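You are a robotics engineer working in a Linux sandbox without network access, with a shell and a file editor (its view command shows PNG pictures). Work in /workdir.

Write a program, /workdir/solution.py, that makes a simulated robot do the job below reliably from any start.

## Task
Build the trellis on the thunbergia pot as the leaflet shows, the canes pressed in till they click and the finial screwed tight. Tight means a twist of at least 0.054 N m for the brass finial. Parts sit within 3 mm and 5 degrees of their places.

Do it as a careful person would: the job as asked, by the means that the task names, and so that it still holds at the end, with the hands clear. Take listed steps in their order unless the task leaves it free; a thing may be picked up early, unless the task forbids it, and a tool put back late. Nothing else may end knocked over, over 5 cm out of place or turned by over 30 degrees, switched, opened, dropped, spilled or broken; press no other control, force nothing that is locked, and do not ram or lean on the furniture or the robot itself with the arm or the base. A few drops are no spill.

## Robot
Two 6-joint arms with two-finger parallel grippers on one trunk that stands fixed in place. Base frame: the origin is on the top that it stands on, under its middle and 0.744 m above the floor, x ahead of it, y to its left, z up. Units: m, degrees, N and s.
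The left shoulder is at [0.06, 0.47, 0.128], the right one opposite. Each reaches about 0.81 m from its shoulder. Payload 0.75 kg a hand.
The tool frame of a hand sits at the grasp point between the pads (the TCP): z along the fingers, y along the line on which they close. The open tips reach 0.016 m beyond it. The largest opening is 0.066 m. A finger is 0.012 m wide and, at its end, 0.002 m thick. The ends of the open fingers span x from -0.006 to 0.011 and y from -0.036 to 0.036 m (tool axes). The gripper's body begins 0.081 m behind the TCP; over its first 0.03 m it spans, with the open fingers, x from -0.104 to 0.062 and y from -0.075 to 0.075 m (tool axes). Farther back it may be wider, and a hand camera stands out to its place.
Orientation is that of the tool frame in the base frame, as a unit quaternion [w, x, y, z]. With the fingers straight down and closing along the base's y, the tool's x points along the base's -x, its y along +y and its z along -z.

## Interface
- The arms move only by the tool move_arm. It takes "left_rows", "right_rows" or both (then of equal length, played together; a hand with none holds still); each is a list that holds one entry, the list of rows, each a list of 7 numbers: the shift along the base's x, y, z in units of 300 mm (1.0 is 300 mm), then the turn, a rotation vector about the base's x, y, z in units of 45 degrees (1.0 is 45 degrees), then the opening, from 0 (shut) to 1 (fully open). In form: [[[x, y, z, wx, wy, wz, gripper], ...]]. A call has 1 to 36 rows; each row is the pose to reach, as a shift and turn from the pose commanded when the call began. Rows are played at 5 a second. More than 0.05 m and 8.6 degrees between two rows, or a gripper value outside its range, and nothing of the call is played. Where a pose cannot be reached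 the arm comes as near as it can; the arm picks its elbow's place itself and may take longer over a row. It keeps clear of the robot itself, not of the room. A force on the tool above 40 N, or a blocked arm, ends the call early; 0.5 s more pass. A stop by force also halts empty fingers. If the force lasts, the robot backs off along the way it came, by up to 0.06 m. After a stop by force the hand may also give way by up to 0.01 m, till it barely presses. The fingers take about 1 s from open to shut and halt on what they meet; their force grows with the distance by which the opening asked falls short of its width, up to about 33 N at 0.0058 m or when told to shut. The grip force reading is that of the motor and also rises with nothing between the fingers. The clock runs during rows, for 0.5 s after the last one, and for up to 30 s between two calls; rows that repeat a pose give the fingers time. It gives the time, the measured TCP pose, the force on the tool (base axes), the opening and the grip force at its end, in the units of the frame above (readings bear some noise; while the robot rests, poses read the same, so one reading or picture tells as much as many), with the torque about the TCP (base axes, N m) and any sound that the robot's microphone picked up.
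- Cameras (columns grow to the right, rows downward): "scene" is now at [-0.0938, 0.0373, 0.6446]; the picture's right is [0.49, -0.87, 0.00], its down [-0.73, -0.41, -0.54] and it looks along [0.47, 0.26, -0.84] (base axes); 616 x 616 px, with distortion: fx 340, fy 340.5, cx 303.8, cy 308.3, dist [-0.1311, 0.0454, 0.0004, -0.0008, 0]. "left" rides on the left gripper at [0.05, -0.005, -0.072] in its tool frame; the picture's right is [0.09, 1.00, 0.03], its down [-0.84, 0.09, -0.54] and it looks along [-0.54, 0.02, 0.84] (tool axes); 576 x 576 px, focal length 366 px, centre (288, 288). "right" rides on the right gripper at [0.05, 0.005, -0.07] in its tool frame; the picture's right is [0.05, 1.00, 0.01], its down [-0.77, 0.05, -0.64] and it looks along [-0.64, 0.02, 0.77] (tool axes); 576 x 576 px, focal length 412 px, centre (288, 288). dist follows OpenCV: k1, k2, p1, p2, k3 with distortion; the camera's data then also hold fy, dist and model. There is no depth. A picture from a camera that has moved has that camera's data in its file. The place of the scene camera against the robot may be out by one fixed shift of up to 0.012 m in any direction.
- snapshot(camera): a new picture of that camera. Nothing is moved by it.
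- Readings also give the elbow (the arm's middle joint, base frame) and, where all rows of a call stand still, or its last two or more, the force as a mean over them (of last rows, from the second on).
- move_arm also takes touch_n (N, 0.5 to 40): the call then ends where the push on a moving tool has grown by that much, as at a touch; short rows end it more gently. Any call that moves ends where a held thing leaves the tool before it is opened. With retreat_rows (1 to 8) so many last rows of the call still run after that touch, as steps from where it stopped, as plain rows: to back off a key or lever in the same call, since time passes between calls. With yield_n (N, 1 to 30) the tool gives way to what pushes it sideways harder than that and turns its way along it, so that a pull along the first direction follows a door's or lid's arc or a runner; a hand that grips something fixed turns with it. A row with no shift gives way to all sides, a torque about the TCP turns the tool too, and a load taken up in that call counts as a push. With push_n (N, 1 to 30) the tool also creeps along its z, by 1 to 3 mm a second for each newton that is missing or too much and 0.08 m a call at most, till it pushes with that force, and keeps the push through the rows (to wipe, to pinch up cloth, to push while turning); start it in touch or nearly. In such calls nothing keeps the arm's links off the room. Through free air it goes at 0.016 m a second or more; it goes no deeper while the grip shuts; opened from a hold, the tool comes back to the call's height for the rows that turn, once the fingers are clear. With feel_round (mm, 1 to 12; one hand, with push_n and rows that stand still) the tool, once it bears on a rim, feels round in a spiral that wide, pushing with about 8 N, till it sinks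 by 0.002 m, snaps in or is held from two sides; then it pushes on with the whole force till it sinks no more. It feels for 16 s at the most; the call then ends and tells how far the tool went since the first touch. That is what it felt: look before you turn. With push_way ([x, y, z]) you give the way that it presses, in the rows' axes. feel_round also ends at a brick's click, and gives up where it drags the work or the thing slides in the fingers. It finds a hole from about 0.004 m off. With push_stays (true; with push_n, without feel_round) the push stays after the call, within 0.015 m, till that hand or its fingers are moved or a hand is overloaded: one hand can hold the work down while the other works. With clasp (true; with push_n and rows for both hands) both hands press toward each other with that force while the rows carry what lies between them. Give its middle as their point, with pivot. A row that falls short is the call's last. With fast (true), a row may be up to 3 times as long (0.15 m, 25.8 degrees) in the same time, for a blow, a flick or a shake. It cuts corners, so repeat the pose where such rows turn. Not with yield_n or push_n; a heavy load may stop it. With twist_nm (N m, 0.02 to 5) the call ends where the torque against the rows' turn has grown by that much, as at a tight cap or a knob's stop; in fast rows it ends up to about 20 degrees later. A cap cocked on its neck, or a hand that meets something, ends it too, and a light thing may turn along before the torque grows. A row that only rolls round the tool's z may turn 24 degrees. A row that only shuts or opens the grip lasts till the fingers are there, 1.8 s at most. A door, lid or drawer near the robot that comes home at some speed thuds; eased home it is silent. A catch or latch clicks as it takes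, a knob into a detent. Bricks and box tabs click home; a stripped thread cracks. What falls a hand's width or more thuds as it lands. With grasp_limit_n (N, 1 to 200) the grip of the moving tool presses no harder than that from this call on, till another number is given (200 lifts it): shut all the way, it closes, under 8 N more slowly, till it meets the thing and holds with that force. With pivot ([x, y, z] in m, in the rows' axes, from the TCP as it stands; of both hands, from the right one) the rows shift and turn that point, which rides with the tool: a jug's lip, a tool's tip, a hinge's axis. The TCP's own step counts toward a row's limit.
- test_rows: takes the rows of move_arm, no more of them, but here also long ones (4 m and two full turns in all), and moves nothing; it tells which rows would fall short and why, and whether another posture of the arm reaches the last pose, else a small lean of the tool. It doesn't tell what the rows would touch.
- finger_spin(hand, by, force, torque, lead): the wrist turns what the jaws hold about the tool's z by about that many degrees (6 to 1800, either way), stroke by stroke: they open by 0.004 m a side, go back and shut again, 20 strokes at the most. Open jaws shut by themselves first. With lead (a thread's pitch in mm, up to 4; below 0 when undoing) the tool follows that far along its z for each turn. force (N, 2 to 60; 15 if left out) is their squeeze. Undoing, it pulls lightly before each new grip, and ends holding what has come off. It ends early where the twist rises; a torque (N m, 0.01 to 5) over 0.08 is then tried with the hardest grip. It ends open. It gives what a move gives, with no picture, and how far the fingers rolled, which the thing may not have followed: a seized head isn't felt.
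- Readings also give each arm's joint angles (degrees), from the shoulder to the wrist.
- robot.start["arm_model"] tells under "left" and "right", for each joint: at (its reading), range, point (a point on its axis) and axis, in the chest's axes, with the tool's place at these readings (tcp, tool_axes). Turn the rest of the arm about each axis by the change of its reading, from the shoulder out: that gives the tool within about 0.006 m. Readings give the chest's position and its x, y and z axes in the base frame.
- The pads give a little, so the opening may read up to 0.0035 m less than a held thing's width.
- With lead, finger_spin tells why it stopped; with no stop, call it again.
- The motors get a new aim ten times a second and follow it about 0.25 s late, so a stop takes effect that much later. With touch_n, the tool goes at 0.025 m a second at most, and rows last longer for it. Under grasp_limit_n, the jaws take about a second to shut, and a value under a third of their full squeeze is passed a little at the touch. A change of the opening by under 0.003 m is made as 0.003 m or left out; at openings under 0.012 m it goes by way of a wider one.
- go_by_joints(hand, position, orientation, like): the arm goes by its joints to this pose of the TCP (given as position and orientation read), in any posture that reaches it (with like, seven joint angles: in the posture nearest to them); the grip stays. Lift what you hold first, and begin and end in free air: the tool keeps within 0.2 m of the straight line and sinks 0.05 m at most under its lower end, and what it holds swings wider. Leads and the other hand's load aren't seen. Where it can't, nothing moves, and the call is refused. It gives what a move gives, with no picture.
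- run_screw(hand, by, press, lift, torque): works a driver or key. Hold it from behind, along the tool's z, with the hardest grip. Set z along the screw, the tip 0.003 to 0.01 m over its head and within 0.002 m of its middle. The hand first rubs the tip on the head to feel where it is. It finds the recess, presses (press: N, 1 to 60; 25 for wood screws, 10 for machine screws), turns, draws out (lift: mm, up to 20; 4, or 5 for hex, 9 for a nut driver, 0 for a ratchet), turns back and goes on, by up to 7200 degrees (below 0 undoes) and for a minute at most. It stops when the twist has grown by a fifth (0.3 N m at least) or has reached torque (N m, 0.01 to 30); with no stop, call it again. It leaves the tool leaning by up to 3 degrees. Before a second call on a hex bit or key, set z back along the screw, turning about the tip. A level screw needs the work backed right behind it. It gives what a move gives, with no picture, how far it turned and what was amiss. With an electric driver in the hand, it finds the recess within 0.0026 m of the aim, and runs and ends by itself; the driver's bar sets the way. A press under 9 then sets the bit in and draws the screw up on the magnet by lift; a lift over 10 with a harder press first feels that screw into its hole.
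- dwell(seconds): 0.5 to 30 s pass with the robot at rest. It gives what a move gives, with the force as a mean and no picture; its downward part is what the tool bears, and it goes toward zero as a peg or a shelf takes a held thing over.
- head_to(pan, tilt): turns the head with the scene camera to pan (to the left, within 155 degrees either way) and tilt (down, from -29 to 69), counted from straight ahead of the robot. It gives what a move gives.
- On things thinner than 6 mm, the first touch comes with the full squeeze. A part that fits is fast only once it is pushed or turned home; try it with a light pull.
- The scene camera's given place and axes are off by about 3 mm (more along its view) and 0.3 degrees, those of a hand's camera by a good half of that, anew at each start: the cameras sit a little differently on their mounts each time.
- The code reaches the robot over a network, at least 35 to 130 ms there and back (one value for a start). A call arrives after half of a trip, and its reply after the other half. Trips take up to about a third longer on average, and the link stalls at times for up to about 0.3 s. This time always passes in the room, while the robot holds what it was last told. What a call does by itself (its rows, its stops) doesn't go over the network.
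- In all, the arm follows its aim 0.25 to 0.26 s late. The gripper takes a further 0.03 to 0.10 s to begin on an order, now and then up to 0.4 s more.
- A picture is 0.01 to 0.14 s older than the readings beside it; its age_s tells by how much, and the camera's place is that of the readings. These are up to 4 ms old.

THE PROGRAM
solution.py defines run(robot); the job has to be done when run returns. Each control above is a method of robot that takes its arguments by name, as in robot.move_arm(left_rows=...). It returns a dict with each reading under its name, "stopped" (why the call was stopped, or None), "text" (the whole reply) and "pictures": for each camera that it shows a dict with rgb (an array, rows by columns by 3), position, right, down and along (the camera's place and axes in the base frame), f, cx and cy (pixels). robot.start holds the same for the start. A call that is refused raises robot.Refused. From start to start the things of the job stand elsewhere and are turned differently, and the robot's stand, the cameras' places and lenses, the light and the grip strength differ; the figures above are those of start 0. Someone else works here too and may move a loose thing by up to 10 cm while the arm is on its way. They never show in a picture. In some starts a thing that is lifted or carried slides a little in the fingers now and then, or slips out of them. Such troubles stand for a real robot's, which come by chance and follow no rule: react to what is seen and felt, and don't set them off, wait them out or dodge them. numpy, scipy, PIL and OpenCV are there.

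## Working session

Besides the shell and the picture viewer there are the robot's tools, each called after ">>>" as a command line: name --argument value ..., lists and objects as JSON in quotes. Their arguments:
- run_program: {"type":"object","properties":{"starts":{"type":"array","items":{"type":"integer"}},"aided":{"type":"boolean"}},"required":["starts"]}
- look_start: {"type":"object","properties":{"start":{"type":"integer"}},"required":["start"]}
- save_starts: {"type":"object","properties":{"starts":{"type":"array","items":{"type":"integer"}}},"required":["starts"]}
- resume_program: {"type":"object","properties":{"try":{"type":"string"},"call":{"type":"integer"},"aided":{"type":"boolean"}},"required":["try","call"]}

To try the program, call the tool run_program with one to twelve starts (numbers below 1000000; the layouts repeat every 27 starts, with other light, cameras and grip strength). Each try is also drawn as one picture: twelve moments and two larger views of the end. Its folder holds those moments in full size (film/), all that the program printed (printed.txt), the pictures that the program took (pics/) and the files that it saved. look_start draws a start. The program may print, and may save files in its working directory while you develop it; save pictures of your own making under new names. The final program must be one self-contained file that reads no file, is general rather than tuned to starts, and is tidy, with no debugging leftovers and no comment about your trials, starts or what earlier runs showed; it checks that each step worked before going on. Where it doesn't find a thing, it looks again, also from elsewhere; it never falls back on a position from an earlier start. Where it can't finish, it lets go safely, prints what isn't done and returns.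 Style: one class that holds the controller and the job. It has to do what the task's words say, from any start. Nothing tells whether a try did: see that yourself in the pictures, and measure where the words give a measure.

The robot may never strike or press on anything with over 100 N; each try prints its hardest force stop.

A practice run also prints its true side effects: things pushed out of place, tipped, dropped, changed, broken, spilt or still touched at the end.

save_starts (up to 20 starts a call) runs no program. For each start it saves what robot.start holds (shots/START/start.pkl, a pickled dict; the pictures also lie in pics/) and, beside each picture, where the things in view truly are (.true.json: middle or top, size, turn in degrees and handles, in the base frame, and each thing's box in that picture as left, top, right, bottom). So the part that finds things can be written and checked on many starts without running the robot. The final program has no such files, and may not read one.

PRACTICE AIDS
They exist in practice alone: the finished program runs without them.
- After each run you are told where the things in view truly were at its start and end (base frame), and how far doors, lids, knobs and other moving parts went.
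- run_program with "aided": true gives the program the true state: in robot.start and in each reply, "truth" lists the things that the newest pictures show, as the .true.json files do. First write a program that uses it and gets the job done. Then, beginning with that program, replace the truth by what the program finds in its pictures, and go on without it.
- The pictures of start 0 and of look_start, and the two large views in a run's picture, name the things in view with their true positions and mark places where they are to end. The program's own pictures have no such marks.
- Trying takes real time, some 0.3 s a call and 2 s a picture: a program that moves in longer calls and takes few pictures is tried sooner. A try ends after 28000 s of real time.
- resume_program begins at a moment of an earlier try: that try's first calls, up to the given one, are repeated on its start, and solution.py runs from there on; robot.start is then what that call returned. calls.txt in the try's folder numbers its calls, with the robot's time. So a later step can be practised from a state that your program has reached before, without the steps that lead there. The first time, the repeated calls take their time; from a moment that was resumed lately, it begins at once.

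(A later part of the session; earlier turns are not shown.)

```bash
cd /workdir/dev && ls -la . src && cat build.sh && cat src/1_head.py src/2_arm.py src/3_parts.py
```

```text
.:
total 247712
drwxr-xr-x 3 agent agent      4096 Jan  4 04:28 .
drwxr-xr-x 7 agent agent      4096 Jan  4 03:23 ..
-rw-r--r-- 1 agent agent   2751402 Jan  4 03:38 a.png
-rw-r--r-- 1 agent agent   2737913 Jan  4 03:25 b.png
-rw-r--r-- 1 agent agent      2738 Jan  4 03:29 base0.py
-rwxr-xr-x 1 agent agent       255 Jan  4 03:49 build.sh
-rw-r--r-- 1 agent agent 233326289 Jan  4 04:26 cases.pkl
-rw-r--r-- 1 agent agent   1125951 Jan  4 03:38 crown.png
-rw-r--r-- 1 agent agent       667 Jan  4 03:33 dump.py
-rw-r--r-- 1 agent agent      4151 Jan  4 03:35 ef.py
-rw-r--r-- 1 agent agent      3663 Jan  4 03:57 exp1.py
-rw-r--r-- 1 agent agent      1512 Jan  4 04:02 exp2.py
-rw-r--r-- 1 agent agent      1336 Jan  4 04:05 exp3.py
-rw-r--r-- 1 agent agent       442 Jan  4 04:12 exp4.py
-rw-r--r-- 1 agent agent      1157 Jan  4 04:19 exp5.py
-rw-r--r-- 1 agent agent    546953 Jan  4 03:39 finial.png
-rw-r--r-- 1 agent agent      1283 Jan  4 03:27 geo.py
-rw-r--r-- 1 agent agent   1068277 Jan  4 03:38 hoop.png
-rw-r--r-- 1 agent agent       893 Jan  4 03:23 layouts.py
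-rw-r--r-- 1 agent agent     49524 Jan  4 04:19 lib.py
-rw-r--r-- 1 agent agent   1233493 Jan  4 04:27 m0.png
-rw-r--r-- 1 agent agent   5248909 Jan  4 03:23 m1.png
-rw-r--r-- 1 agent agent   5198321 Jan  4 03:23 m2.png
-rw-r--r-- 1 agent agent       549 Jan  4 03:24 mont.py
-rw-r--r-- 1 agent agent    137603 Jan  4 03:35 poses23.pkl
-rw-r--r-- 1 agent agent      1531 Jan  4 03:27 reach.py
-rw-r--r-- 1 agent agent      1592 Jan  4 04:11 replay.py
-rw-r--r-- 1 agent agent     51258 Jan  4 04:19 res_tail.py
-rw-r--r-- 1 agent agent       431 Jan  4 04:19 resume.py
drwxr-xr-x 2 agent agent      4096 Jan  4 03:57 src
-rw-r--r-- 1 agent agent       635 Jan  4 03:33 t1.py
-rw-r--r-- 1 agent agent       693 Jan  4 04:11 t10.py
-rw-r--r-- 1 agent agent      1524 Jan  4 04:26 t11.py
-rw-r--r-- 1 agent agent      1801 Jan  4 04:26 t12.py
-rw-r--r-- 1 agent agent       319 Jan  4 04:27 t13.py
-rw-r--r-- 1 agent agent      1720 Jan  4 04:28 t14.py
-rw-r--r-- 1 agent agent      2063 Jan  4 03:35 t2.py
-rw-r--r-- 1 agent agent      4534 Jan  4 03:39 t3.py
-rw-r--r-- 1 agent agent      1159 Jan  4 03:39 t4.py
-rw-r--r-- 1 agent agent       635 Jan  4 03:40 t5.py
-rw-r--r-- 1 agent agent      1945 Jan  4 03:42 t6.py
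-rw-r--r-- 1 agent agent      1588 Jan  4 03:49 t7.py
-rw-r--r-- 1 agent agent       816 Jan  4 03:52 t8.py
-rw-r--r-- 1 agent agent        88 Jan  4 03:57 t9.py
-rw-r--r-- 1 agent agent      6075 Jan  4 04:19 tail_dbg.py
-rw-r--r-- 1 agent agent       637 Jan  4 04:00 vm.py

src:
total 72
drwxr-xr-x 2 agent agent  4096 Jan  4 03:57 .
drwxr-xr-x 3 agent agent  4096 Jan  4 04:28 ..
-rw-r--r-- 1 agent agent  2029 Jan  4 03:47 1_head.py
-rw-r--r-- 1 agent agent  5088 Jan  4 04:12 2_arm.py
-rw-r--r-- 1 agent agent  6023 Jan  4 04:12 3_parts.py
-rw-r--r-- 1 agent agent 10014 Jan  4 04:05 4_vision.py
-rw-r--r-- 1 agent agent 17583 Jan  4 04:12 6_control.py
-rw-r--r-- 1 agent agent  8787 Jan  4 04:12 7_job.py
#!/bin/bash
# usage: build.sh [tail files...]  -> /workdir/solution.py ; always also writes dev/lib.py (no tail)
cd /workdir/dev
cat src/[0-9]_*.py > lib.py
cat lib.py "$@" > ../solution.py
python3 -c "import ast;ast.parse(open('../solution.py').read())"
"""Builds the pot trellis: four canes, the hoop, four more canes, the crown, the finial.

The scene camera finds the parts roughly. The hand cameras then fit the parts' outlines, which
gives their exact places and also calibrates the arms. Lengths are in metres and angles in degrees,
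but for joints and rotation vectors (radians). Poses are 4 x 4 matrices in the base frame.
"""
from types import SimpleNamespace

import cv2
import numpy as np
from scipy.ndimage import map_coordinates
from scipy.optimize import linear_sum_assignment
from scipy.spatial.transform import Rotation

HANDS = ("left", "right")
UP = np.array([0.0, 0.0, 1.0])


# ---------------------------------------------------------------- poses

def shift(*xyz):
    pose = np.eye(4)
    pose[:3, 3] = np.hstack(xyz)
    return pose


def turn(axis, degrees):
    pose = np.eye(4)
    pose[:3, :3] = Rotation.from_euler(axis, degrees, degrees=True).as_matrix()
    return pose


def from_vector(vector):
    """The pose of a shift and a rotation vector."""
    pose = shift(vector[:3])
    pose[:3, :3] = cv2.Rodrigues(np.array(vector[3:6], float))[0]
    return pose


def to_vector(pose):
    return np.r_[pose[:3, 3], Rotation.from_matrix(pose[:3, :3]).as_rotvec()]


def inverse(pose):
    return np.linalg.inv(pose)


def apply(pose, points):
    return np.asarray(points) @ pose[:3, :3].T + pose[:3, 3]


def heading(vector):
    return np.degrees(np.arctan2(vector[1], vector[0]))


def lean(pose):
    """The angle between a pose's z and the vertical."""
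    return np.degrees(np.arccos(np.clip(pose[2, 2], -1, 1)))


def apart(a, b):
    """The level distance between two poses."""
    return np.linalg.norm(a[:2, 3] - b[:2, 3])


def jacobian(function, size):
    value = function(np.zeros(size))
    return value, np.stack([(function(1e-6 * e) - value) / 1e-6 for e in np.eye(size)], axis=-1)


def from_above(tilt):
    """A tool that points down, its fingers tilted toward x and its camera on the other side."""
    return turn("y", 180 - tilt)


# ---------------------------------------------------------------- the arms

SIDE = {"left": -1, "right": 1}
SHOULDER = {"left": np.array([0.06, 0.47, 0.128]), "right": np.array([0.06, -0.47, 0.128])}
UPPER_ARM, FOREARM, HAND_LENGTH = np.array([0.06, 0.0, 0.3]), 0.3, 0.2
JOINT_LOW = np.radians([-170, -98, 24, -115, 14, -166])
JOINT_HIGH = np.radians([170, 67, 173, 115, 123, 166])
FULL_OPENING, FINGER_REACH, PAD_MIDDLE = 0.066, 0.016, 0.0025
CAMERA_IN_TOOL = np.array([0.05, 0.0, -0.072])


def rotations(axis, angles):
    matrices, a, b = np.zeros((len(angles), 3, 3)), (axis + 1) % 3, (axis + 2) % 3
    matrices[:, axis, axis] = 1
    matrices[:, a, a] = matrices[:, b, b] = np.cos(angles)
    matrices[:, b, a], matrices[:, a, b] = np.sin(angles), -np.sin(angles)
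    return matrices


def forward(hand, joints):
    """Tool poses, elbows and wrists for rows of six joint angles."""
    q, side = np.atleast_2d(joints), SIDE[hand]
    axes = rotations(2, side * q[:, 0]) @ rotations(1, q[:, 1])
    elbow = SHOULDER[hand] + axes @ UPPER_ARM
    axes = axes @ rotations(1, q[:, 2])
    wrist = elbow + FOREARM * axes[:, :, 2]
    axes = axes @ rotations(2, side * q[:, 3]) @ rotations(1, q[:, 4]) @ rotations(2, side * q[:, 5])
    tools = np.tile(np.eye(4), (len(q), 1, 1))
    tools[:, :3, :3], tools[:, :3, 3] = axes, wrist + HAND_LENGTH * axes[:, :, 2]
    return tools, elbow, wrist


def backward(hand, tools):
    """Rows of joint angles for tool poses; out of reach, the elbow lies beyond its limit."""
    tools, side = np.reshape(tools, (-1, 4, 4)), SIDE[hand]
    wrist = tools[:, :3, 3] - HAND_LENGTH * tools[:, :3, 2] - SHOULDER[hand]
    span, upper = np.linalg.norm(wrist, axis=1), np.linalg.norm(UPPER_ARM)
    crook = np.arctan2(UPPER_ARM[0], UPPER_ARM[2])
    bend = np.arccos(np.clip((span**2 - upper**2 - FOREARM**2) / (2 * upper * FOREARM), -1, 1))
    swing = np.arctan2(wrist[:, 1], wrist[:, 0])
    pitch = (np.arctan2(np.hypot(wrist[:, 0], wrist[:, 1]), wrist[:, 2])
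             - np.arctan2(FOREARM * np.sin(bend), upper + FOREARM * np.cos(bend)))
    rest = np.swapaxes(rotations(2, swing) @ rotations(1, pitch + bend), 1, 2) @ tools[:, :3, :3]
    return np.stack([side * swing, pitch - crook, bend + crook, side * np.arctan2(rest[:, 1, 2], rest[:, 0, 2]),
                     np.arccos(np.clip(rest[:, 2, 2], -1, 1)),
                     side * np.arctan2(rest[:, 2, 1], -rest[:, 2, 0])], axis=1)


def margins(joints):
    """The degrees that each row of joint angles has left to the nearest limit."""
    return np.degrees(np.minimum(joints - JOINT_LOW, JOINT_HIGH - joints).min(axis=-1))


def joint_errors(joints, errors):
    """True less read joint angles, given six offsets and three sags under gravity."""
    q = np.atleast_2d(joints)
    hand = HAND_LENGTH / 2 * (np.sin(q[:, 1] + q[:, 2]) * np.cos(q[:, 4])
                              + np.cos(q[:, 1] + q[:, 2]) * np.cos(q[:, 3]) * np.sin(q[:, 4]))
    forearm = hand + FOREARM * np.sin(q[:, 1] + q[:, 2])
    arm = forearm + UPPER_ARM[2] * np.sin(q[:, 1]) + UPPER_ARM[0] * np.cos(q[:, 1])
    change = np.tile(errors[:6], (len(q), 1))
    change[:, [1, 2, 4]] += errors[6:9] * np.c_[arm, forearm, hand]
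    return change


def between(hand, start, end, step=0.03, angle=7.0):
    """Rows of joint angles from just after start to end, in steps that the tool can take."""
    tools = forward(hand, np.linspace(start, end, 9))[0]
    shifts = np.linalg.norm(np.diff(tools[:, :3, 3], axis=0), axis=1)
    turns = Rotation.from_matrix(tools[1:, :3, :3] @ np.swapaxes(tools[:-1, :3, :3], 1, 2)).magnitude()
    count = int(8 * max(shifts.max() / step, np.degrees(turns.max()) / angle)) + 1
    return np.linspace(start, end, count + 1)[1:]


def finger_hulls(opening):
    """The corners of both fingers in the tool frame."""
    sections = ((FINGER_REACH + 0.001, (-0.0065, 0.0075), (0, 0.003)), (-0.045, (-0.009, 0.028), (0.003, 0.04)))
    return [np.array([[x, side * (opening / 2 + y), z] for z, xs, ys in sections for x in xs for y in ys])
            for side in (-1, 1)]


def hand_balls(opening):
    """Balls (x, y, z, radius) in the tool frame that cover fingers, body and camera."""
    fingers = [[x, side * (opening / 2 + y), z, radius] for side in (-1, 1) for x, y, z, radius in
               ((0, 0.001, 0.011, 0.005), (0, 0.003, -0.002, 0.008), (0.002, 0.007, -0.02, 0.013),
                (0.003, 0.012, -0.04, 0.018), (0.003, 0.016, -0.062, 0.022))]
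    body = [[x, y, -0.098, 0.02] for x in np.linspace(-0.084, 0.042, 5) for y in np.linspace(-0.055, 0.055, 4)]
    return np.array(fingers + body + [[*CAMERA_IN_TOOL, 0.018], [0, 0, -0.15, 0.045]])


def gaps(points, radii, posts):
    """The least gap between balls (last but one axis) and upright posts (x, y, radius, top)."""
    beside = np.linalg.norm(points[..., None, :2] - posts[:, :2], axis=-1) - posts[:, 2]
    above = points[..., None, 2] - posts[:, 3]
    distance = np.hypot(beside.clip(0), above.clip(0)) + np.maximum(beside, above).clip(max=0)
    return (distance.min(axis=-1) - radii).min(axis=-1)


# ---------------------------------------------------------------- the parts
# Each part's frame lies in the middle of its foot, z up, with sockets on its x and y axes.
# The whole kit comes a few percent larger or smaller; that scale is measured at run time.

CLAY, GREEN, IRON, BRASS, PALE, BRIGHT, ROBOT = range(7)
SOCKET_CIRCLE, SOCKET_TOP, RIM_RADIUS, RIM_TOP = 0.0676, 0.087, 0.0882, 0.0855
PLANT_RADIUS, PLANT_TOP = 0.047, 0.186
CANE_LENGTH, CANE_RADIUS, SPIGOT, CANE_FOOT, BLOCK_TOP = 0.087, 0.0055, 0.0145, 0.006, 0.021
HOOP_HEIGHT, BOSS_RADIUS, CUP_DEPTH = 0.0313, 0.0106, 0.010
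HUB_RADIUS, HUB_TOP, STUD_TOP = 0.0119, 0.0543, 0.0645
FINIAL_RADIUS, FINIAL_LENGTH = 0.012, 0.0395
HOOP_SEAT = SOCKET_TOP - SPIGOT + CANE_LENGTH - CUP_DEPTH
CROWN_SEAT = HOOP_SEAT + HOOP_HEIGHT - SPIGOT + CANE_LENGTH - CUP_DEPTH
QUARTERS = np.array([[1.0, 0.0], [0.0, 1.0], [-1.0, 0.0], [0.0, -1.0]])
SOCKETS = SOCKET_CIRCLE * QUARTERS


def around(count):
    angles = 2 * np.pi * (np.arange(count) + 0.5) / count
    return np.stack([np.cos(angles), np.sin(angles), np.zeros(count)], axis=1)


def cone(a, b, radius_a, radius_b, colour):
    """A convex solid between two circles, as (corners, colour)."""
    a, b = np.array(a, float), np.array(b, float)
    across = np.linalg.svd([b - a])[2][1:]
    spokes = 1.005 * around(24)[:, :2] @ across
    return np.vstack([a + radius_a * spokes, b + radius_b * spokes]), colour


def lathe(profile, colour, at=(0, 0)):
    return [cone((*at, z0), (*at, z1), r0, r1, colour) for (z0, r0), (z1, r1) in zip(profile, profile[1:])]


def wire(points, radius):
    return [cone(a, b, radius, radius, IRON) for a, b in zip(points, points[1:])]


def ring(height):
    points = SOCKET_CIRCLE * 1.003 * around(24) + height * UP
    return wire(np.vstack([points, points[:1]]), 0.0035)


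def rim(at, height, radius, colour, count):
    """Rows (point, tangent, outward, colour) along a level edge; below 0 the radius is a hole's."""
    spokes = around(count)
    return np.c_[np.r_[at, height] + abs(radius) * spokes, np.cross(UP, spokes), np.sign(radius) * spokes,
                 np.full(count, colour)]


def balls(points, radius):
    return [(*point, radius) for point in points]


def model(solids=(), rims=(), bulk=(), **more):
    """A part's looks (solids, rims), the balls that fill its bulk, and how it is handled."""
    return SimpleNamespace(solids=list(solids), rims=np.vstack([np.zeros((0, 10)), *rims]), bulk=np.array(bulk),
                           **more)


def grip(hold, tilt, facing=0, depth=0.0, cost=0.0):
    """A way to hold a part: the point between the pads, and the tool's pose from there."""
    return SimpleNamespace(hold=np.array(hold), cost=cost + abs(tilt) / 20,
                           tool=turn("z", facing) @ from_above(tilt) @ shift(-PAD_MIDDLE, 0, -depth))


def placed(solids, pose):
    return [(apply(pose, corners), colour) for corners, colour in solids]


POT = model(rims=[rim((0, 0), RIM_TOP, RIM_RADIUS, CLAY, 100), rim((0, 0), RIM_TOP, -0.0822, BRIGHT, 100)]
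            + [rim(at, SOCKET_TOP, radius, BRIGHT, count) for at in SOCKETS
               for radius, count in ((0.0105, 24), (-0.00415, 14))],
            bulk=[(0, 0, SOCKET_TOP - RIM_RADIUS, RIM_RADIUS), (0, 0, PLANT_TOP - PLANT_RADIUS, PLANT_RADIUS)])
POT_BODY = lathe([(0, 0.066), (RIM_TOP, RIM_RADIUS)], CLAY)
PLANT = lathe([(0.09, 0.03), (0.125, PLANT_RADIUS), (PLANT_TOP - 0.008, 0.036)], GREEN)
CANE = model(lathe([(SPIGOT, CANE_RADIUS), (CANE_LENGTH - 0.002, CANE_RADIUS), (CANE_LENGTH, 0.0036)], GREEN)
             + [solid for z in (0.030, 0.056) for solid in lathe([(z - 0.001, 0.0061), (z + 0.001, 0.0061)], GREEN)],
             bulk=balls(np.outer(np.linspace(0.0055, CANE_LENGTH - 0.0055, 6), UP), CANE_RADIUS),
             width=2 * CANE_RADIUS, spins=range(0, 360, 15),
             grips=[grip(0.07 * UP, tilt, depth=0.002) for tilt in (0, 10, 20, 30, 40)])
SPIGOT_SOLIDS = lathe([(0, 0.0022), (0.0015, 0.0035), (SPIGOT, 0.0035)], PALE)
HOOP = model([solid for at in SOCKETS for solid in lathe([(0, BOSS_RADIUS), (HOOP_HEIGHT, BOSS_RADIUS)], IRON, at)]
             + ring(0.0197), [rim(at, HOOP_HEIGHT, -0.0038, BRIGHT, 14) for at in SOCKETS],
             balls([(*at, z) for at in SOCKETS for z in (BOSS_RADIUS, HOOP_HEIGHT - BOSS_RADIUS)], BOSS_RADIUS)
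             + balls(SOCKET_CIRCLE * around(24) + 0.0197 * UP, 0.0045),
             width=2 * BOSS_RADIUS, spins=range(0, 360, 90),
             grips=[grip((SOCKET_CIRCLE, 0, 0.024), tilt, facing) for tilt in (0, 15, 30) for facing in (90, -90)])
CROWN_ARM = ((SOCKET_CIRCLE, 0.022), (0.0611, 0.0355), (0.045, 0.043), (0.025, 0.0461), (0.008, 0.046))
CROWN = model([solid for way in QUARTERS for solid in
               lathe([(0, BOSS_RADIUS), (0.0198, BOSS_RADIUS), (0.0243, 0.0059)], IRON, SOCKET_CIRCLE * way)
               + wire([(*(radius * way), z) for radius, z in CROWN_ARM], 0.0027)]
              + ring(0.0143) + lathe([(0.0381, HUB_RADIUS), (HUB_TOP, HUB_RADIUS)], IRON),
              bulk=balls([(*at, BOSS_RADIUS) for at in SOCKETS], BOSS_RADIUS)
              + balls(SOCKET_CIRCLE * around(24) + 0.0143 * UP, 0.0045)
              + balls([(*(radius * way), z) for way in QUARTERS for radius, z in CROWN_ARM[1:4]], 0.004)
              + [(0, 0, HUB_TOP - HUB_RADIUS, HUB_RADIUS), (0, 0, STUD_TOP - 0.003, 0.003)],
              width=2 * HUB_RADIUS, spins=range(0, 360, 90),
              grips=[grip(0.047 * UP, tilt, 45, 0.007) for tilt in (0, 10, 20, 30)])
FINIAL = model(lathe([(0, FINIAL_RADIUS), (0.0112, FINIAL_RADIUS)], BRASS) + lathe(
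    [(0.0112, 0.006), (0.0145, 0.0079), (0.0204, 0.0115), (0.0278, 0.0097), (FINIAL_LENGTH, 0.0018)], BRASS),
    bulk=balls(np.outer([0.012, 0.0275], UP), FINIAL_RADIUS), width=2 * FINIAL_RADIUS, spins=range(0, 360, 15),
    grips=[grip(0.012 * UP, tilt, depth=0.008) for tilt in (0, 4, 8, 12, 16, 20)])
LEVEL_GRIPS = [grip(0.013 * UP, 90, depth=0.008)]
SLANTED_GRIPS = [grip(0.013 * UP, tilt, depth=0.009) for tilt in (50, -40)]
```

```bash
cd /workdir/dev && cat src/4_vision.py
```

```text
# ---------------------------------------------------------------- pictures

def make_view(picture):
    """A picture as a camera model and one image per colour that is bright where that colour is."""
    rgb = cv2.GaussianBlur(picture["rgb"].astype(np.float32), (0, 0), 0.8)
    light = rgb.mean(axis=2)
    grey = rgb[(np.ptp(rgb, axis=2) < 0.3 * light) & (light > np.percentile(light, 55)) & (rgb.max(axis=2) < 250)]
    if len(grey) > 5000:
        white = np.median(grey, axis=0)
        rgb = rgb * (white.mean() / white)
    red, green, blue = np.moveaxis(rgb, 2, 0)
    light = rgb.mean(axis=2)
    colours = np.stack([red - (green + blue) / 2, green - red, -light - 1.5 * np.ptp(rgb, axis=2),
                        (red + green) / 2 - blue, blue, 2 * light])
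    u, _, vt = np.linalg.svd(np.array([picture["right"], picture["down"], picture["along"]]).T)
    pose = shift(picture["position"])
    pose[:3, :3] = u @ vt
    return SimpleNamespace(rgb=rgb, colours=colours, pose=pose,
                           focal=np.array([picture["f"], picture.get("fy", picture["f"])]),
                           centre=np.array([picture["cx"], picture["cy"]]),
                           distortion=np.array(picture.get("dist", np.zeros(5)), float))


def project(view, points):
    """Pixels of points that are given in the camera's frame."""
    xy = (points[..., :2] / points[..., 2:].clip(0.005)).clip(-3, 3)
    if view.distortion.any():
        k1, k2, p1, p2, k3 = view.distortion[:5]
        x, y = xy[..., 0], xy[..., 1]
        r2 = x * x + y * y
        radial = 1 + r2.clip(max=2) * (k1 + r2.clip(max=2) * (k2 + r2.clip(max=2) * k3))
        xy = np.stack([x * radial + 2 * p1 * x * y + p2 * (r2 + 2 * x * x),
                       y * radial + 2 * p2 * x * y + p1 * (r2 + 2 * y * y)], axis=-1)
    return xy * view.focal + view.centre


def in_picture(view, pixels, border=3):
    return ((pixels >= border) & (pixels < np.array(view.rgb.shape[1::-1]) - border)).all(axis=-1)


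def outline(view, part, pose, screens, border=3):
    """The edges that a part shows among other solids (camera frame): points, normals and colours."""
    solids = placed(part.solids, pose) + screens
    depths = np.array([np.linalg.norm(corners.mean(axis=0)) for corners, _ in solids] + [np.inf])
    kinds = np.array([colour for _, colour in solids] + [-1])
    height, width = view.rgb.shape[:2]
    front = np.full((2 * height, 2 * width), len(solids), np.uint8)
    gap, rows = (2.0 if view.distortion.any() else 4.0), [np.zeros((0, 7))]
    for index in np.argsort(-depths[:-1]):
        corners, colour = solids[index]
        if corners[:, 2].max() < 0.02:
            continue
        pixels = project(view, corners)
        hull = cv2.convexHull(pixels.astype(np.float32), returnPoints=False).ravel()
        cv2.fillConvexPoly(front, np.int32(32 * pixels[hull]), int(index), shift=4)
        if index < len(part.solids):
            ahead = np.roll(hull, -1)
            sides = pixels[ahead] - pixels[hull]
            lengths = np.linalg.norm(sides, axis=1) + 1e-9
            ends = np.cumsum(lengths)
            marks = np.arange(gap / 2, ends[-1], gap)
            side = np.searchsorted(ends, marks)
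            left = ((ends[side] - marks) / lengths[side])[:, None]
            rows.append(np.c_[corners[hull[side]] * left + corners[ahead[side]] * (1 - left),
                              sides[side, ::-1] * [1, -1] / lengths[side, None],
                              np.full(len(side), colour), np.ones(len(side))])
    if len(part.rims):
        pixels, along, outward = (project(view, apply(pose, part.rims[:, :3] + step))
                                  for step in (0, 1e-4 * part.rims[:, 3:6], 1e-4 * part.rims[:, 6:9]))
        normals = (along - pixels)[:, ::-1] * [1, -1]
        normals *= (np.sign((normals * (outward - pixels)).sum(axis=1))
                    / (np.linalg.norm(normals, axis=1) + 1e-12))[:, None]
        # Where the wall under an edge shows, only the light tells the two apart.
        points = apply(pose, part.rims[:, :3])
        walled = ((part.rims[:, 6:9] @ pose[:3, :3].T) * points).sum(axis=1) < 0
        rows.append(np.c_[points, normals, np.where(walled, BRIGHT, part.rims[:, 9]), np.zeros(len(points))])
    rows = np.vstack(rows)
    points, normals, colours, silhouette = rows[:, :3], rows[:, 3:5], rows[:, 5].astype(int), rows[:, 6] > 0
    pixels = project(view, points)
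    seen = in_picture(view, pixels, border) & (points[:, 2] > 0.02)
    for step in (0.3 * gap, 0.75 * gap):
        x, y = np.rint(2 * (pixels + step * normals)).astype(int).T
        other = front[y.clip(0, 2 * height - 1), x.clip(0, 2 * width - 1)]
        seen &= depths[other] > np.linalg.norm(points, axis=1) - 0.018
        seen &= ~silhouette | ((kinds[other] != colours) & (kinds[other] != ROBOT))
    return apply(inverse(pose), points[seen]), normals[seen], colours[seen]


def find_edges(view, pixels, normals, colours, reach):
    """Where each colour falls off along its normal, within reach pixels, and whether it does at all."""
    steps = np.arange(-reach - 1, reach + 1.01, 0.5)
    line = pixels[:, None] + steps[:, None] * normals[:, None]
    values = map_coordinates(view.colours, [np.repeat(colours[:, None], len(steps), 1), line[..., 1], line[..., 0]],
                             order=1, mode="nearest")
    fall = values[:, :-2] - values[:, 2:]
    before, here, after, steps = fall[:, :-2], fall[:, 1:-1], fall[:, 2:], steps[2:-2]
    merit = np.sqrt(here.clip(0)) * np.exp(-0.5 * (steps / reach)**2) * (here >= before) * (here > after) * (here > 3)
    best = np.arange(len(pixels)), merit.argmax(axis=1)
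    offsets = steps[best[1]] + 0.25 * (before - after)[best] / (before - 2 * here + after)[best].clip(max=-1e-6)
    return pixels + offsets.clip(-reach, reach)[:, None] * normals, merit[best] > 0


def slide_outline(view, pixels, normals, colours, reach):
    """The pixels after the shift and zoom, within reach, that lays them best on the picture's edges."""
    slopes = np.zeros((*view.colours.shape, 2), np.float32)
    for colour in np.unique(colours):
        smooth = cv2.GaussianBlur(view.colours[colour], (0, 0), 1.5)
        slopes[colour] = np.dstack([cv2.Sobel(smooth, -1, 1, 0), cv2.Sobel(smooth, -1, 0, 1)]) / 8
    slopes[:, [0, -1]] = slopes[:, :, [0, -1]] = 0
    steps = np.arange(-int(reach), reach + 1, 2).astype(int)
    shifts = np.stack(np.meshgrid(steps, steps), axis=-1).reshape(-1, 1, 2)
    some, middle, best = slice(None, None, 1 + len(pixels) // 250), pixels.mean(axis=0), (-np.inf, pixels)
    for zoom in (1.0, 0.97, 1.03, 0.94, 1.06)[:5 if reach > 40 else 3]:
        zoomed = middle + zoom * (pixels - middle)
        x, y = np.moveaxis((np.rint(zoomed[some]).astype(int) + shifts).clip(0, slopes.shape[1] - 1), 2, 0)
        merit = np.tanh(-(slopes[colours[some], y, x] * normals[some]).sum(axis=2) / 4).sum(axis=1)
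        if merit.max() > best[0]:
            best = merit.max(), zoomed + shifts[merit.argmax()]
    return best[1]


def fit(view, part, guess, doubt, screens=()):
    """Fits a part's outline near a guessed pose in the camera's frame, whose covariance is doubt.

    Gives the pose, the share of the outline that was found and the fit's normal equations.
    """
    prior = np.diag(np.full(7, 1 / 0.4**2))
    prior[:6, :6] = inverse(doubt)
    state, screens = np.zeros(7), list(screens)
    result = SimpleNamespace(pose=guess, share=0.0, count=0)

    def pixels_at(points, change):
        return project(view, apply(guess @ from_vector(state[:6] + change), points))

    slope = jacobian(lambda change: pixels_at(part.bulk[:, :3], change), 6)[1]
    reach = min(110, 3 * np.sqrt(np.median(np.einsum("pai,ij,paj->pa", slope, doubt, slope).max(axis=1))))
    reaches = (4, 3, 2, 2) if view.distortion.any() else (9, 6, 4, 2.5, 2)
    if reach > reaches[0]:
        points, normals, colours = outline(view, part, guess, screens, -reach / 2)
        if len(points) < 12:
            return result
        goal = slide_outline(view, pixels_at(points, 0), normals, colours, reach)
        for _ in range(3):
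            miss, slope = jacobian(lambda change: (pixels_at(points, change) - goal).ravel(), 6)
            weighted = slope.T * 5 / len(points)
            state[:6] -= np.linalg.solve(weighted @ slope + prior[:6, :6], weighted @ miss + prior[:6, :6] @ state[:6])
    for reach in reaches:
        points, normals, colours = outline(view, part, guess @ from_vector(state), screens)
        if len(points) < 12:
            return result
        goal, found = find_edges(view, pixels_at(points, 0), normals, colours, reach)
        for _ in range(2):
            # The seventh unknown is by how many pixels blur and shadow swell the outline.
            miss, slope = jacobian(lambda change: ((pixels_at(points, change[:6]) - goal) * normals).sum(axis=1)
                                   + state[6] + change[6], 7)
            weighted = slope.T * found / (1 + (2.5 * miss / reach)**2)**2 * min(2.5, 150 / len(points))
            state -= np.linalg.solve(weighted @ slope + prior, weighted @ miss + prior @ state)
    pose = guess @ from_vector(state)
    miss, slope = jacobian(lambda change: ((project(view, apply(pose @ from_vector(change), points)) - goal)
                                           * normals).sum(axis=1) + state[6] + change[6], 7)
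    good = found & (abs(miss) < 1.0)
    weighted = slope.T * found / (1 + (miss / 0.8)**2)**2 * min(2.5, 150 / len(points))
    hessian, gradient = weighted @ slope, weighted @ miss
    swell = hessian[:6, 6] / (hessian[6, 6] + prior[6, 6])
    return SimpleNamespace(pose=pose, share=good.mean(), count=good.sum(), pixels=pixels_at(points, 0), good=good,
                           surprise=state[:6] @ prior[:6, :6] @ state[:6],
                           hessian=hessian[:6, :6] - np.outer(swell, hessian[6, :6]),
                           gradient=gradient[:6] - swell * (gradient[6] + prior[6, 6] * state[6]))
```

```bash
cd /workdir/dev && cat src/6_control.py
```

```text
# ---------------------------------------------------------------- the controller

def spread(shifts, turns):
    """Standard deviations of a pose, from millimetres and degrees."""
    return np.r_[np.broadcast_to(shifts, 3) / 1000, np.radians(np.broadcast_to(turns, 3))]


ARM_DOUBT = np.r_[np.radians([2.0] * 6), 0.03, 0.05, 0.1]
WANDER = spread(0.6, 0.2)
SLACK = np.radians([0.15, 0.9, 0.45, 0.1, 0.2, 0.15])
FIXTURES = np.array([[0, 0, 10, 0], [0, 0, 0.06, 0.05], [-0.01, 0, 0.035, 0.75]]
                    + [[x, y, radius, top] for y in (0.47, -0.47) for x, radius, top in
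                       ((0.06, 0.125, 0.015), (0.06, 0.07, 0.17), (-0.06, 0.06, 0.09))])


class TrellisBuilder:
    def __init__(self, robot):
        self.robot, self.read = robot, robot.start
        self.opening = dict.fromkeys(HANDS, FULL_OPENING)
        self.slack, self.way = dict.fromkeys(HANDS, SLACK), dict.fromkeys(HANDS, np.zeros(6))
        self.mount = {hand: inverse(self.read_tool(hand)) @ make_view(robot.start["pictures"][hand]).pose
                      for hand in HANDS}
        self.things, self.block, self.calibrated, self.working = {}, [], set(), None
        self.slots, self.state, self.covariance = {}, np.zeros(0), np.zeros((0, 0))
        self.renew("scale", [0.05], 0.97)
        self.renew("table", [0.006], -0.005)
        self.renew("scene camera", spread(7, 0.4))
        for hand in HANDS:
            self.renew(hand + " joints", ARM_DOUBT)
            self.renew(hand + " camera", spread(2, 0.3))
            self.renew(hand + " wander", WANDER)

    # One Kalman filter holds the errors of arms and cameras and the pose of every part.

    def renew(self, name, deviations, value=0.0):
        """Starts an estimate afresh."""
        if name not in self.slots:
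            self.slots[name] = len(self.state) + np.arange(len(deviations))
            self.state = np.pad(self.state, (0, len(deviations)))
            self.covariance = np.pad(self.covariance, (0, len(deviations)))
        self.fade(name, deviations, 0.0)
        self.state[self.slots[name]] = value

    def fade(self, name, deviations, kept):
        slot = self.slots[name]
        self.state[slot] *= kept
        self.covariance[slot] *= kept
        self.covariance[:, slot] *= kept
        self.loosen(name, np.sqrt(1 - kept**2) * np.array(deviations))

    def loosen(self, name, deviations):
        self.covariance[self.slots[name], self.slots[name]] += np.square(deviations)

    def value(self, name):
        return self.state[self.slots[name]]

    @property
    def scale(self):
        return self.value("scale")[0]

    @property
    def table(self):
        return self.value("table")[0]

    def read_tool(self, hand):
        pose = shift(self.read[hand + "_position"])
        pose[:3, :3] = Rotation.from_quat(np.roll(self.read[hand + "_orientation"], -1)).as_matrix()
        return pose

    def joints(self, hand):
        return backward(hand, self.read_tool(hand))[0]

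    def tools_at(self, hand, joints):
        """Where the tool truly is at rows of read joint angles."""
        true = joints + joint_errors(joints, self.value(hand + " joints"))
        return forward(hand, true)[0] @ from_vector(self.value(hand + " wander"))

    def joints_for(self, hand, tools):
        """Rows of read joint angles that truly bring the tool to these poses."""
        joints = true = backward(hand, tools @ inverse(from_vector(self.value(hand + " wander"))))
        for _ in range(2):
            joints = true - joint_errors(joints, self.value(hand + " joints"))
        return np.where(true[:, 2:3] < np.radians(16), -np.pi, joints)

    def tool(self, hand):
        return self.tools_at(hand, self.joints(hand))[0]

    def camera(self, name, view):
        error = from_vector(self.value(name + " camera"))
        if name == "scene":
            return shift(error[:3, 3]) @ view.pose @ shift(-error[:3, 3]) @ error
        return self.tools_at(name, backward(name, view.pose @ inverse(self.mount[name])))[0] @ self.mount[name] @ error

    def frame(self, support):
        if support == "table":
            return shift(0, 0, self.table)
        return self.tool(support) if support in HANDS else self.pose(support)

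    def pose(self, name):
        thing = self.things[name]
        return self.frame(thing.support) @ thing.pivot @ from_vector(self.value(name)) @ thing.rest

    def put(self, name, part, support, pose, deviations):
        """Notes that a thing rests on the table, on another thing or in a hand."""
        local = inverse(self.frame(support)) @ pose
        pivot = np.eye(4) if support in HANDS else shift(local[:3, 3])
        self.things[name] = SimpleNamespace(part=part, support=support, pivot=pivot, rest=inverse(pivot) @ local)
        self.renew(name, deviations)

    def held(self, hand):
        return next((name for name, thing in self.things.items() if thing.support == hand), None)

    def sized(self, pose):
        """A pose that also scales a model to the kit's size."""
        return pose @ np.diag([self.scale] * 3 + [1])

    def seen_from(self, camera, view, name):
        """A thing's pose in the camera's frame, in a world shrunk so that the kit has its nominal size."""
        pose = inverse(self.camera(camera, view)) @ self.pose(name)
        pose[:3, 3] /= self.scale
        return pose

    def linearised(self, camera, view, name, origin):
        """How a thing's pose in the camera differs from origin, and how that changes with the state."""
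        names, link = ["scale", "table"], name
        while link in self.things:
            names, link = names + [link], self.things[link].support
        names += [slot for slot in self.slots if slot.split()[0] in (camera, link) and slot != "table"]
        used, state = np.concatenate([self.slots[slot] for slot in names]), self.state

        def difference(change):
            self.state = state.copy()
            self.state[used] += change
            return to_vector(inverse(origin) @ self.seen_from(camera, view, name))

        slope = np.zeros((6, len(state)))
        miss, slope[:, used] = jacobian(difference, len(used))
        self.state = state
        return miss, slope

    def screens(self, camera, view, name):
        """The solids that may hide a thing, in the frame that seen_from uses."""
        solids = [] if camera == "scene" else placed(
            [(corners, ROBOT) for corners in finger_hulls(self.read[camera + "_opening"])], self.tool(camera))
        for other, thing in self.things.items():
            own = [] if other == name else thing.part.solids
            if other == "pot":
                own = PLANT + (POT_BODY if name != "pot" and self.things[name].support == "table" else [])
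            solids += placed(own, self.sized(self.pose(other)))
        return placed(solids, inverse(self.sized(self.camera(camera, view))))

    def match(self, camera, view, name):
        guess = self.seen_from(camera, view, name)
        slope = self.linearised(camera, view, name, guess)[1]
        doubt = slope @ self.covariance @ slope.T + np.diag(spread(0.3, 0.2)**2)
        part = self.things[name].part
        if part is CANE and (self.things[name].support in HANDS or lean(self.pose(name)) > 30):
            part = model(CANE.solids + SPIGOT_SOLIDS, bulk=CANE.bulk)
        return fit(view, part, guess, doubt, self.screens(camera, view, name))

    def measure(self, camera, view, name, least=0.55):
        """Looks for a thing near where it should be; if it is there, all estimates learn from it."""
        found = self.match(camera, view, name)
        if found.share < least or found.count < 15 or found.surprise > 40:
            return False
        before = self.state
        for _ in range(2):
            miss, slope = self.linearised(camera, view, name, found.pose)
            doubt = slope @ self.covariance @ slope.T + np.diag(spread(0.15, 0.1)**2)
            gain = self.covariance @ slope.T @ inverse(np.eye(6) + found.hessian @ doubt)
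            self.state = before - gain @ (found.hessian @ (miss + slope @ (before - self.state)) + found.gradient)
        self.covariance = self.covariance - gain @ found.hessian @ slope @ self.covariance
        self.covariance = (self.covariance + self.covariance.T) / 2
        return True

    def look(self, camera):
        return make_view(self.robot.snapshot(camera=camera)["pictures"][camera])

    # Moving

    def call(self, control, **arguments):
        before = {hand: self.joints(hand) for hand in HANDS}
        self.read = getattr(self.robot, control)(**arguments)
        for hand in HANDS:
            gone = np.linalg.norm(self.joints(hand) - before[hand])
            self.fade(hand + " wander", WANDER, np.exp(-gone / 0.7))
            if self.held(hand) and gone > 0.001:
                self.loosen(self.held(hand), spread([0.2, 0.02, 0.3], [0.05, 0.4, 0.05]))
        return self.read

    def play(self, hand, tools, start=None, **options):
        """Plays read poses as rows that count from the present reading; False if the call was stopped."""
        start, tools = self.read_tool(hand) if start is None else start, np.array(tools)
        turns = Rotation.from_matrix(tools[:, :3, :3] @ start[:3, :3].T).as_rotvec(degrees=True)
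        rows = np.c_[(tools[:, :3, 3] - start[:3, 3]) / 0.3, turns / 45,
                     np.full(len(tools), self.opening[hand] / FULL_OPENING)]
        return not self.call("move_arm", **{hand + "_rows": [rows.tolist()]}, **options)["stopped"]

    def follow(self, hand, waypoints, step=0.03, **options):
        """Goes through rows of joint angles; False if something stopped the arm.

        Friction keeps each joint short of its command, so one that turns back first takes up that slack.
        """
        first, slack, way = self.joints(hand), self.slack[hand], self.way[hand]
        here, path = first, [first + slack * way]
        for waypoint in waypoints:
            before, way = way, np.where(abs(waypoint - here) > 0.0005, np.sign(waypoint - here), way)
            for goal in (here, waypoint)[int((way == before).all()):]:
                path += list(between(hand, path[-1], goal + slack * way, 0.03 if goal is here else step))
            here = waypoint
        tools = forward(hand, path + path[-1:] * 2)[0]
        for start in range(0, len(tools) - 1, 21):
            if not self.play(hand, tools[start + 1:start + 22], tools[start], **options):
                self.way[hand] = np.zeros(6)
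                return False
        if abs(here - first).max() < 0.3:
            overshoot = (self.joints(hand) - here).clip(-0.01, 0.01) * (way - self.way[hand])
            self.slack[hand] = (slack - overshoot / 20).clip(SLACK / 3, 3 * SLACK)
        self.way[hand] = way
        return True

    def line(self, hand, goal, step=0.015, **options):
        """Moves the tool straight to a true pose nearby."""
        start = self.tool(hand)
        change = to_vector(inverse(start) @ goal)
        shares = np.linspace(0, 1, 2 + int(np.linalg.norm(change[:3]) / step))[1:]
        joints = self.joints_for(hand, np.array([start @ from_vector(share * change) for share in shares]))
        return self.follow(hand, joints[margins(joints) > -4], **options)

    def rise(self, hand, height, **options):
        return self.line(hand, shift(height * UP) @ self.tool(hand), **options)

    def settle(self, hand, goal, point=(0, 0, 0), within=0.0007):
        """Moves on until a point of the tool lies where the goal pose has it."""
        for _ in range(5):
            if not self.line(hand, goal):
                return False
            miss = np.linalg.norm((apply(self.tool(hand), point) - apply(goal, point)) * [1, 1, 0.4])
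            if miss < within:
                break
        return miss < 0.003

    def set_opening(self, hand, opening, **options):
        self.opening[hand] = opening
        return self.play(hand, [self.read_tool(hand)] * 2, **options)

    # Planning

    def posts(self, without=()):
        """Everything that stands in the way, as upright posts."""
        rows = [FIXTURES + [0, 0, 0, self.table], *self.block]
        for name, thing in self.things.items():
            if thing.support not in HANDS and name not in without:
                bulk, pose = thing.part.bulk, self.sized(self.pose(name))
                if name.startswith("cane") and lean(self.pose(name)) < 10:
                    bulk = bulk[-1:]
                points, radii = apply(pose, bulk[:, :3]), self.scale * bulk[:, 3]
                rows.append(np.c_[points[:, :2], radii, points[:, 2] + radii])
        return np.vstack(rows)

    def room(self, hand, joints, posts, opening, load=None):
        """The least gap between the arm, with the balls of its load, and the posts, for rows of joint angles."""
        tools, elbow, wrist = forward(hand, joints + joint_errors(joints, self.value(hand + " joints")))
        bulk = hand_balls(opening) if load is None else np.vstack([hand_balls(opening), load])
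        forearm = elbow[:, None] + np.linspace(0, 1, 6)[:, None] * (wrist - elbow)[:, None]
        points = np.concatenate([bulk[:, :3] @ np.swapaxes(tools[:, :3, :3], 1, 2) + tools[:, None, :3, 3], forearm], 1)
        return gaps(points, np.r_[bulk[:, 3], np.full(6, 0.04)], posts)

    def load(self, hand):
        name = self.held(hand)
        if name:
            bulk = self.things[name].part.bulk
            return np.c_[apply(inverse(self.tool(hand)) @ self.sized(self.pose(name)), bulk[:, :3]), bulk[:, 3]]

    def rate(self, hand, tools, posts, opening, rise):
        """A cost for coming down by rise to each of these tool poses; infinite where the arm can't."""
        joints = np.array([self.joints_for(hand, shift(share * rise * UP) @ tools) for share in (0, 0.5, 1)])
        margin = margins(joints).min(axis=0)
        able = (margin > 0) & (abs(joints[0] - joints[2]).max(axis=1) < 0.8)
        costs = np.full(len(tools), np.inf)
        if able.any():
            room = self.room(hand, joints[0, able], posts, opening)
            costs[able] = np.where(room > 0.0005, 3 * np.exp(-room / 0.005) + 2 * np.exp(-margin[able] / 8)
                                   + 3 * np.exp(-(np.degrees(joints[0, able, 4]) - 14) / 12), np.inf)
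        return costs

    def route(self, hand, goal):
        """Waypoints to these joint angles that keep the arm and its load clear of everything."""
        start, posts, load = self.joints(hand), self.posts(), self.load(hand)
        opening = max(self.opening[hand], self.read[hand + "_opening"])
        ends = self.room(hand, np.array([start, goal]), posts, opening, load)

        def raised(joints, height):
            """The same wrist, higher and where need be nearer to the shoulder."""
            tool = shift(height * UP) @ forward(hand, joints)[0][0]
            wrist = tool[:3, 3] - HAND_LENGTH * tool[:3, 2] - SHOULDER[hand]
            tool[:2, 3] -= wrist[:2] * max(0, 1 - np.sqrt(max(0.01, 0.585**2 - wrist[2]**2)) / np.hypot(*wrist[:2]))
            return np.clip(backward(hand, tool)[0], JOINT_LOW, JOINT_HIGH)

        def shortfall(waypoints):
            path = np.vstack([between(hand, a, b, 0.015) for a, b in zip([start] + waypoints, waypoints)])
            tools = forward(hand, np.vstack([start, path]))[0][:, :3, 3]
            gone = np.cumsum(np.linalg.norm(np.diff(tools, axis=0), axis=1))
            wanted = np.minimum(0.035, np.minimum(ends[0] + 0.3 * gone, ends[1] + 0.3 * (gone[-1] - gone)) - 0.003)
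            return (wanted - self.room(hand, path, posts, opening, load)).max()

        options = [[goal]] + [[raised(start, up), raised(goal, down), goal] for up, down in sorted(
            ((up, down) for up in (0.03, 0.08, 0.16, 0.25) for down in (0.03, 0.08, 0.16, 0.25)), key=sum)]
        high = [np.r_[joints[0], np.radians([-25, 75]), joints[3:]] for joints in (start, goal)]
        options += [[raised(start, up), *high, raised(goal, up), goal] for up in (0.04, 0.1, 0.2)]
        best = np.inf, None
        for waypoints in options:
            best = min(best, (shortfall(waypoints), waypoints), key=lambda pair: pair[0])
            if best[0] <= 0:
                break
        return best[1]

    def travel(self, hand, goal):
        """Takes the tool to a true pose, with the other arm out of the way."""
        if self.working not in (None, hand):
            self.park(self.working)
        self.working = hand
        return self.follow(hand, self.route(hand, self.joints_for(hand, goal)[0]))

    def park(self, hand):
        folded = np.radians([[swing, -40, 105, 0, 112, 0] for swing in (0, -15, 15, -30, 30)])
        room = self.room(hand, folded, self.posts(), FULL_OPENING, self.load(hand))
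        self.follow(hand, self.route(hand, folded[room.clip(max=0.06).argmax()]))
        self.working = None

    def viewpoints(self, hand, point, distance):
        """Tool poses from which the hand's camera sees a point, the best first."""
        sight = CAMERA_IN_TOOL + distance * np.array([-0.37, 0.0, 0.93])
        tilts = np.repeat([0, 15, 30, 45, 60], 24)
        tools = np.array([shift(point) @ turn("z", 15 * index) @ from_above(tilt) @ shift(-sight)
                          for index, tilt in enumerate(tilts)])
        costs = self.rate(hand, tools, self.posts() + [0, 0, 0.025, 0.025], FULL_OPENING, 0.0) + tilts / 30
        costs += 0.3 * abs(self.joints_for(hand, tools) - self.joints(hand)).max(axis=1)
        order = np.argsort(costs)
        return tools[order[np.isfinite(costs[order])]]
```

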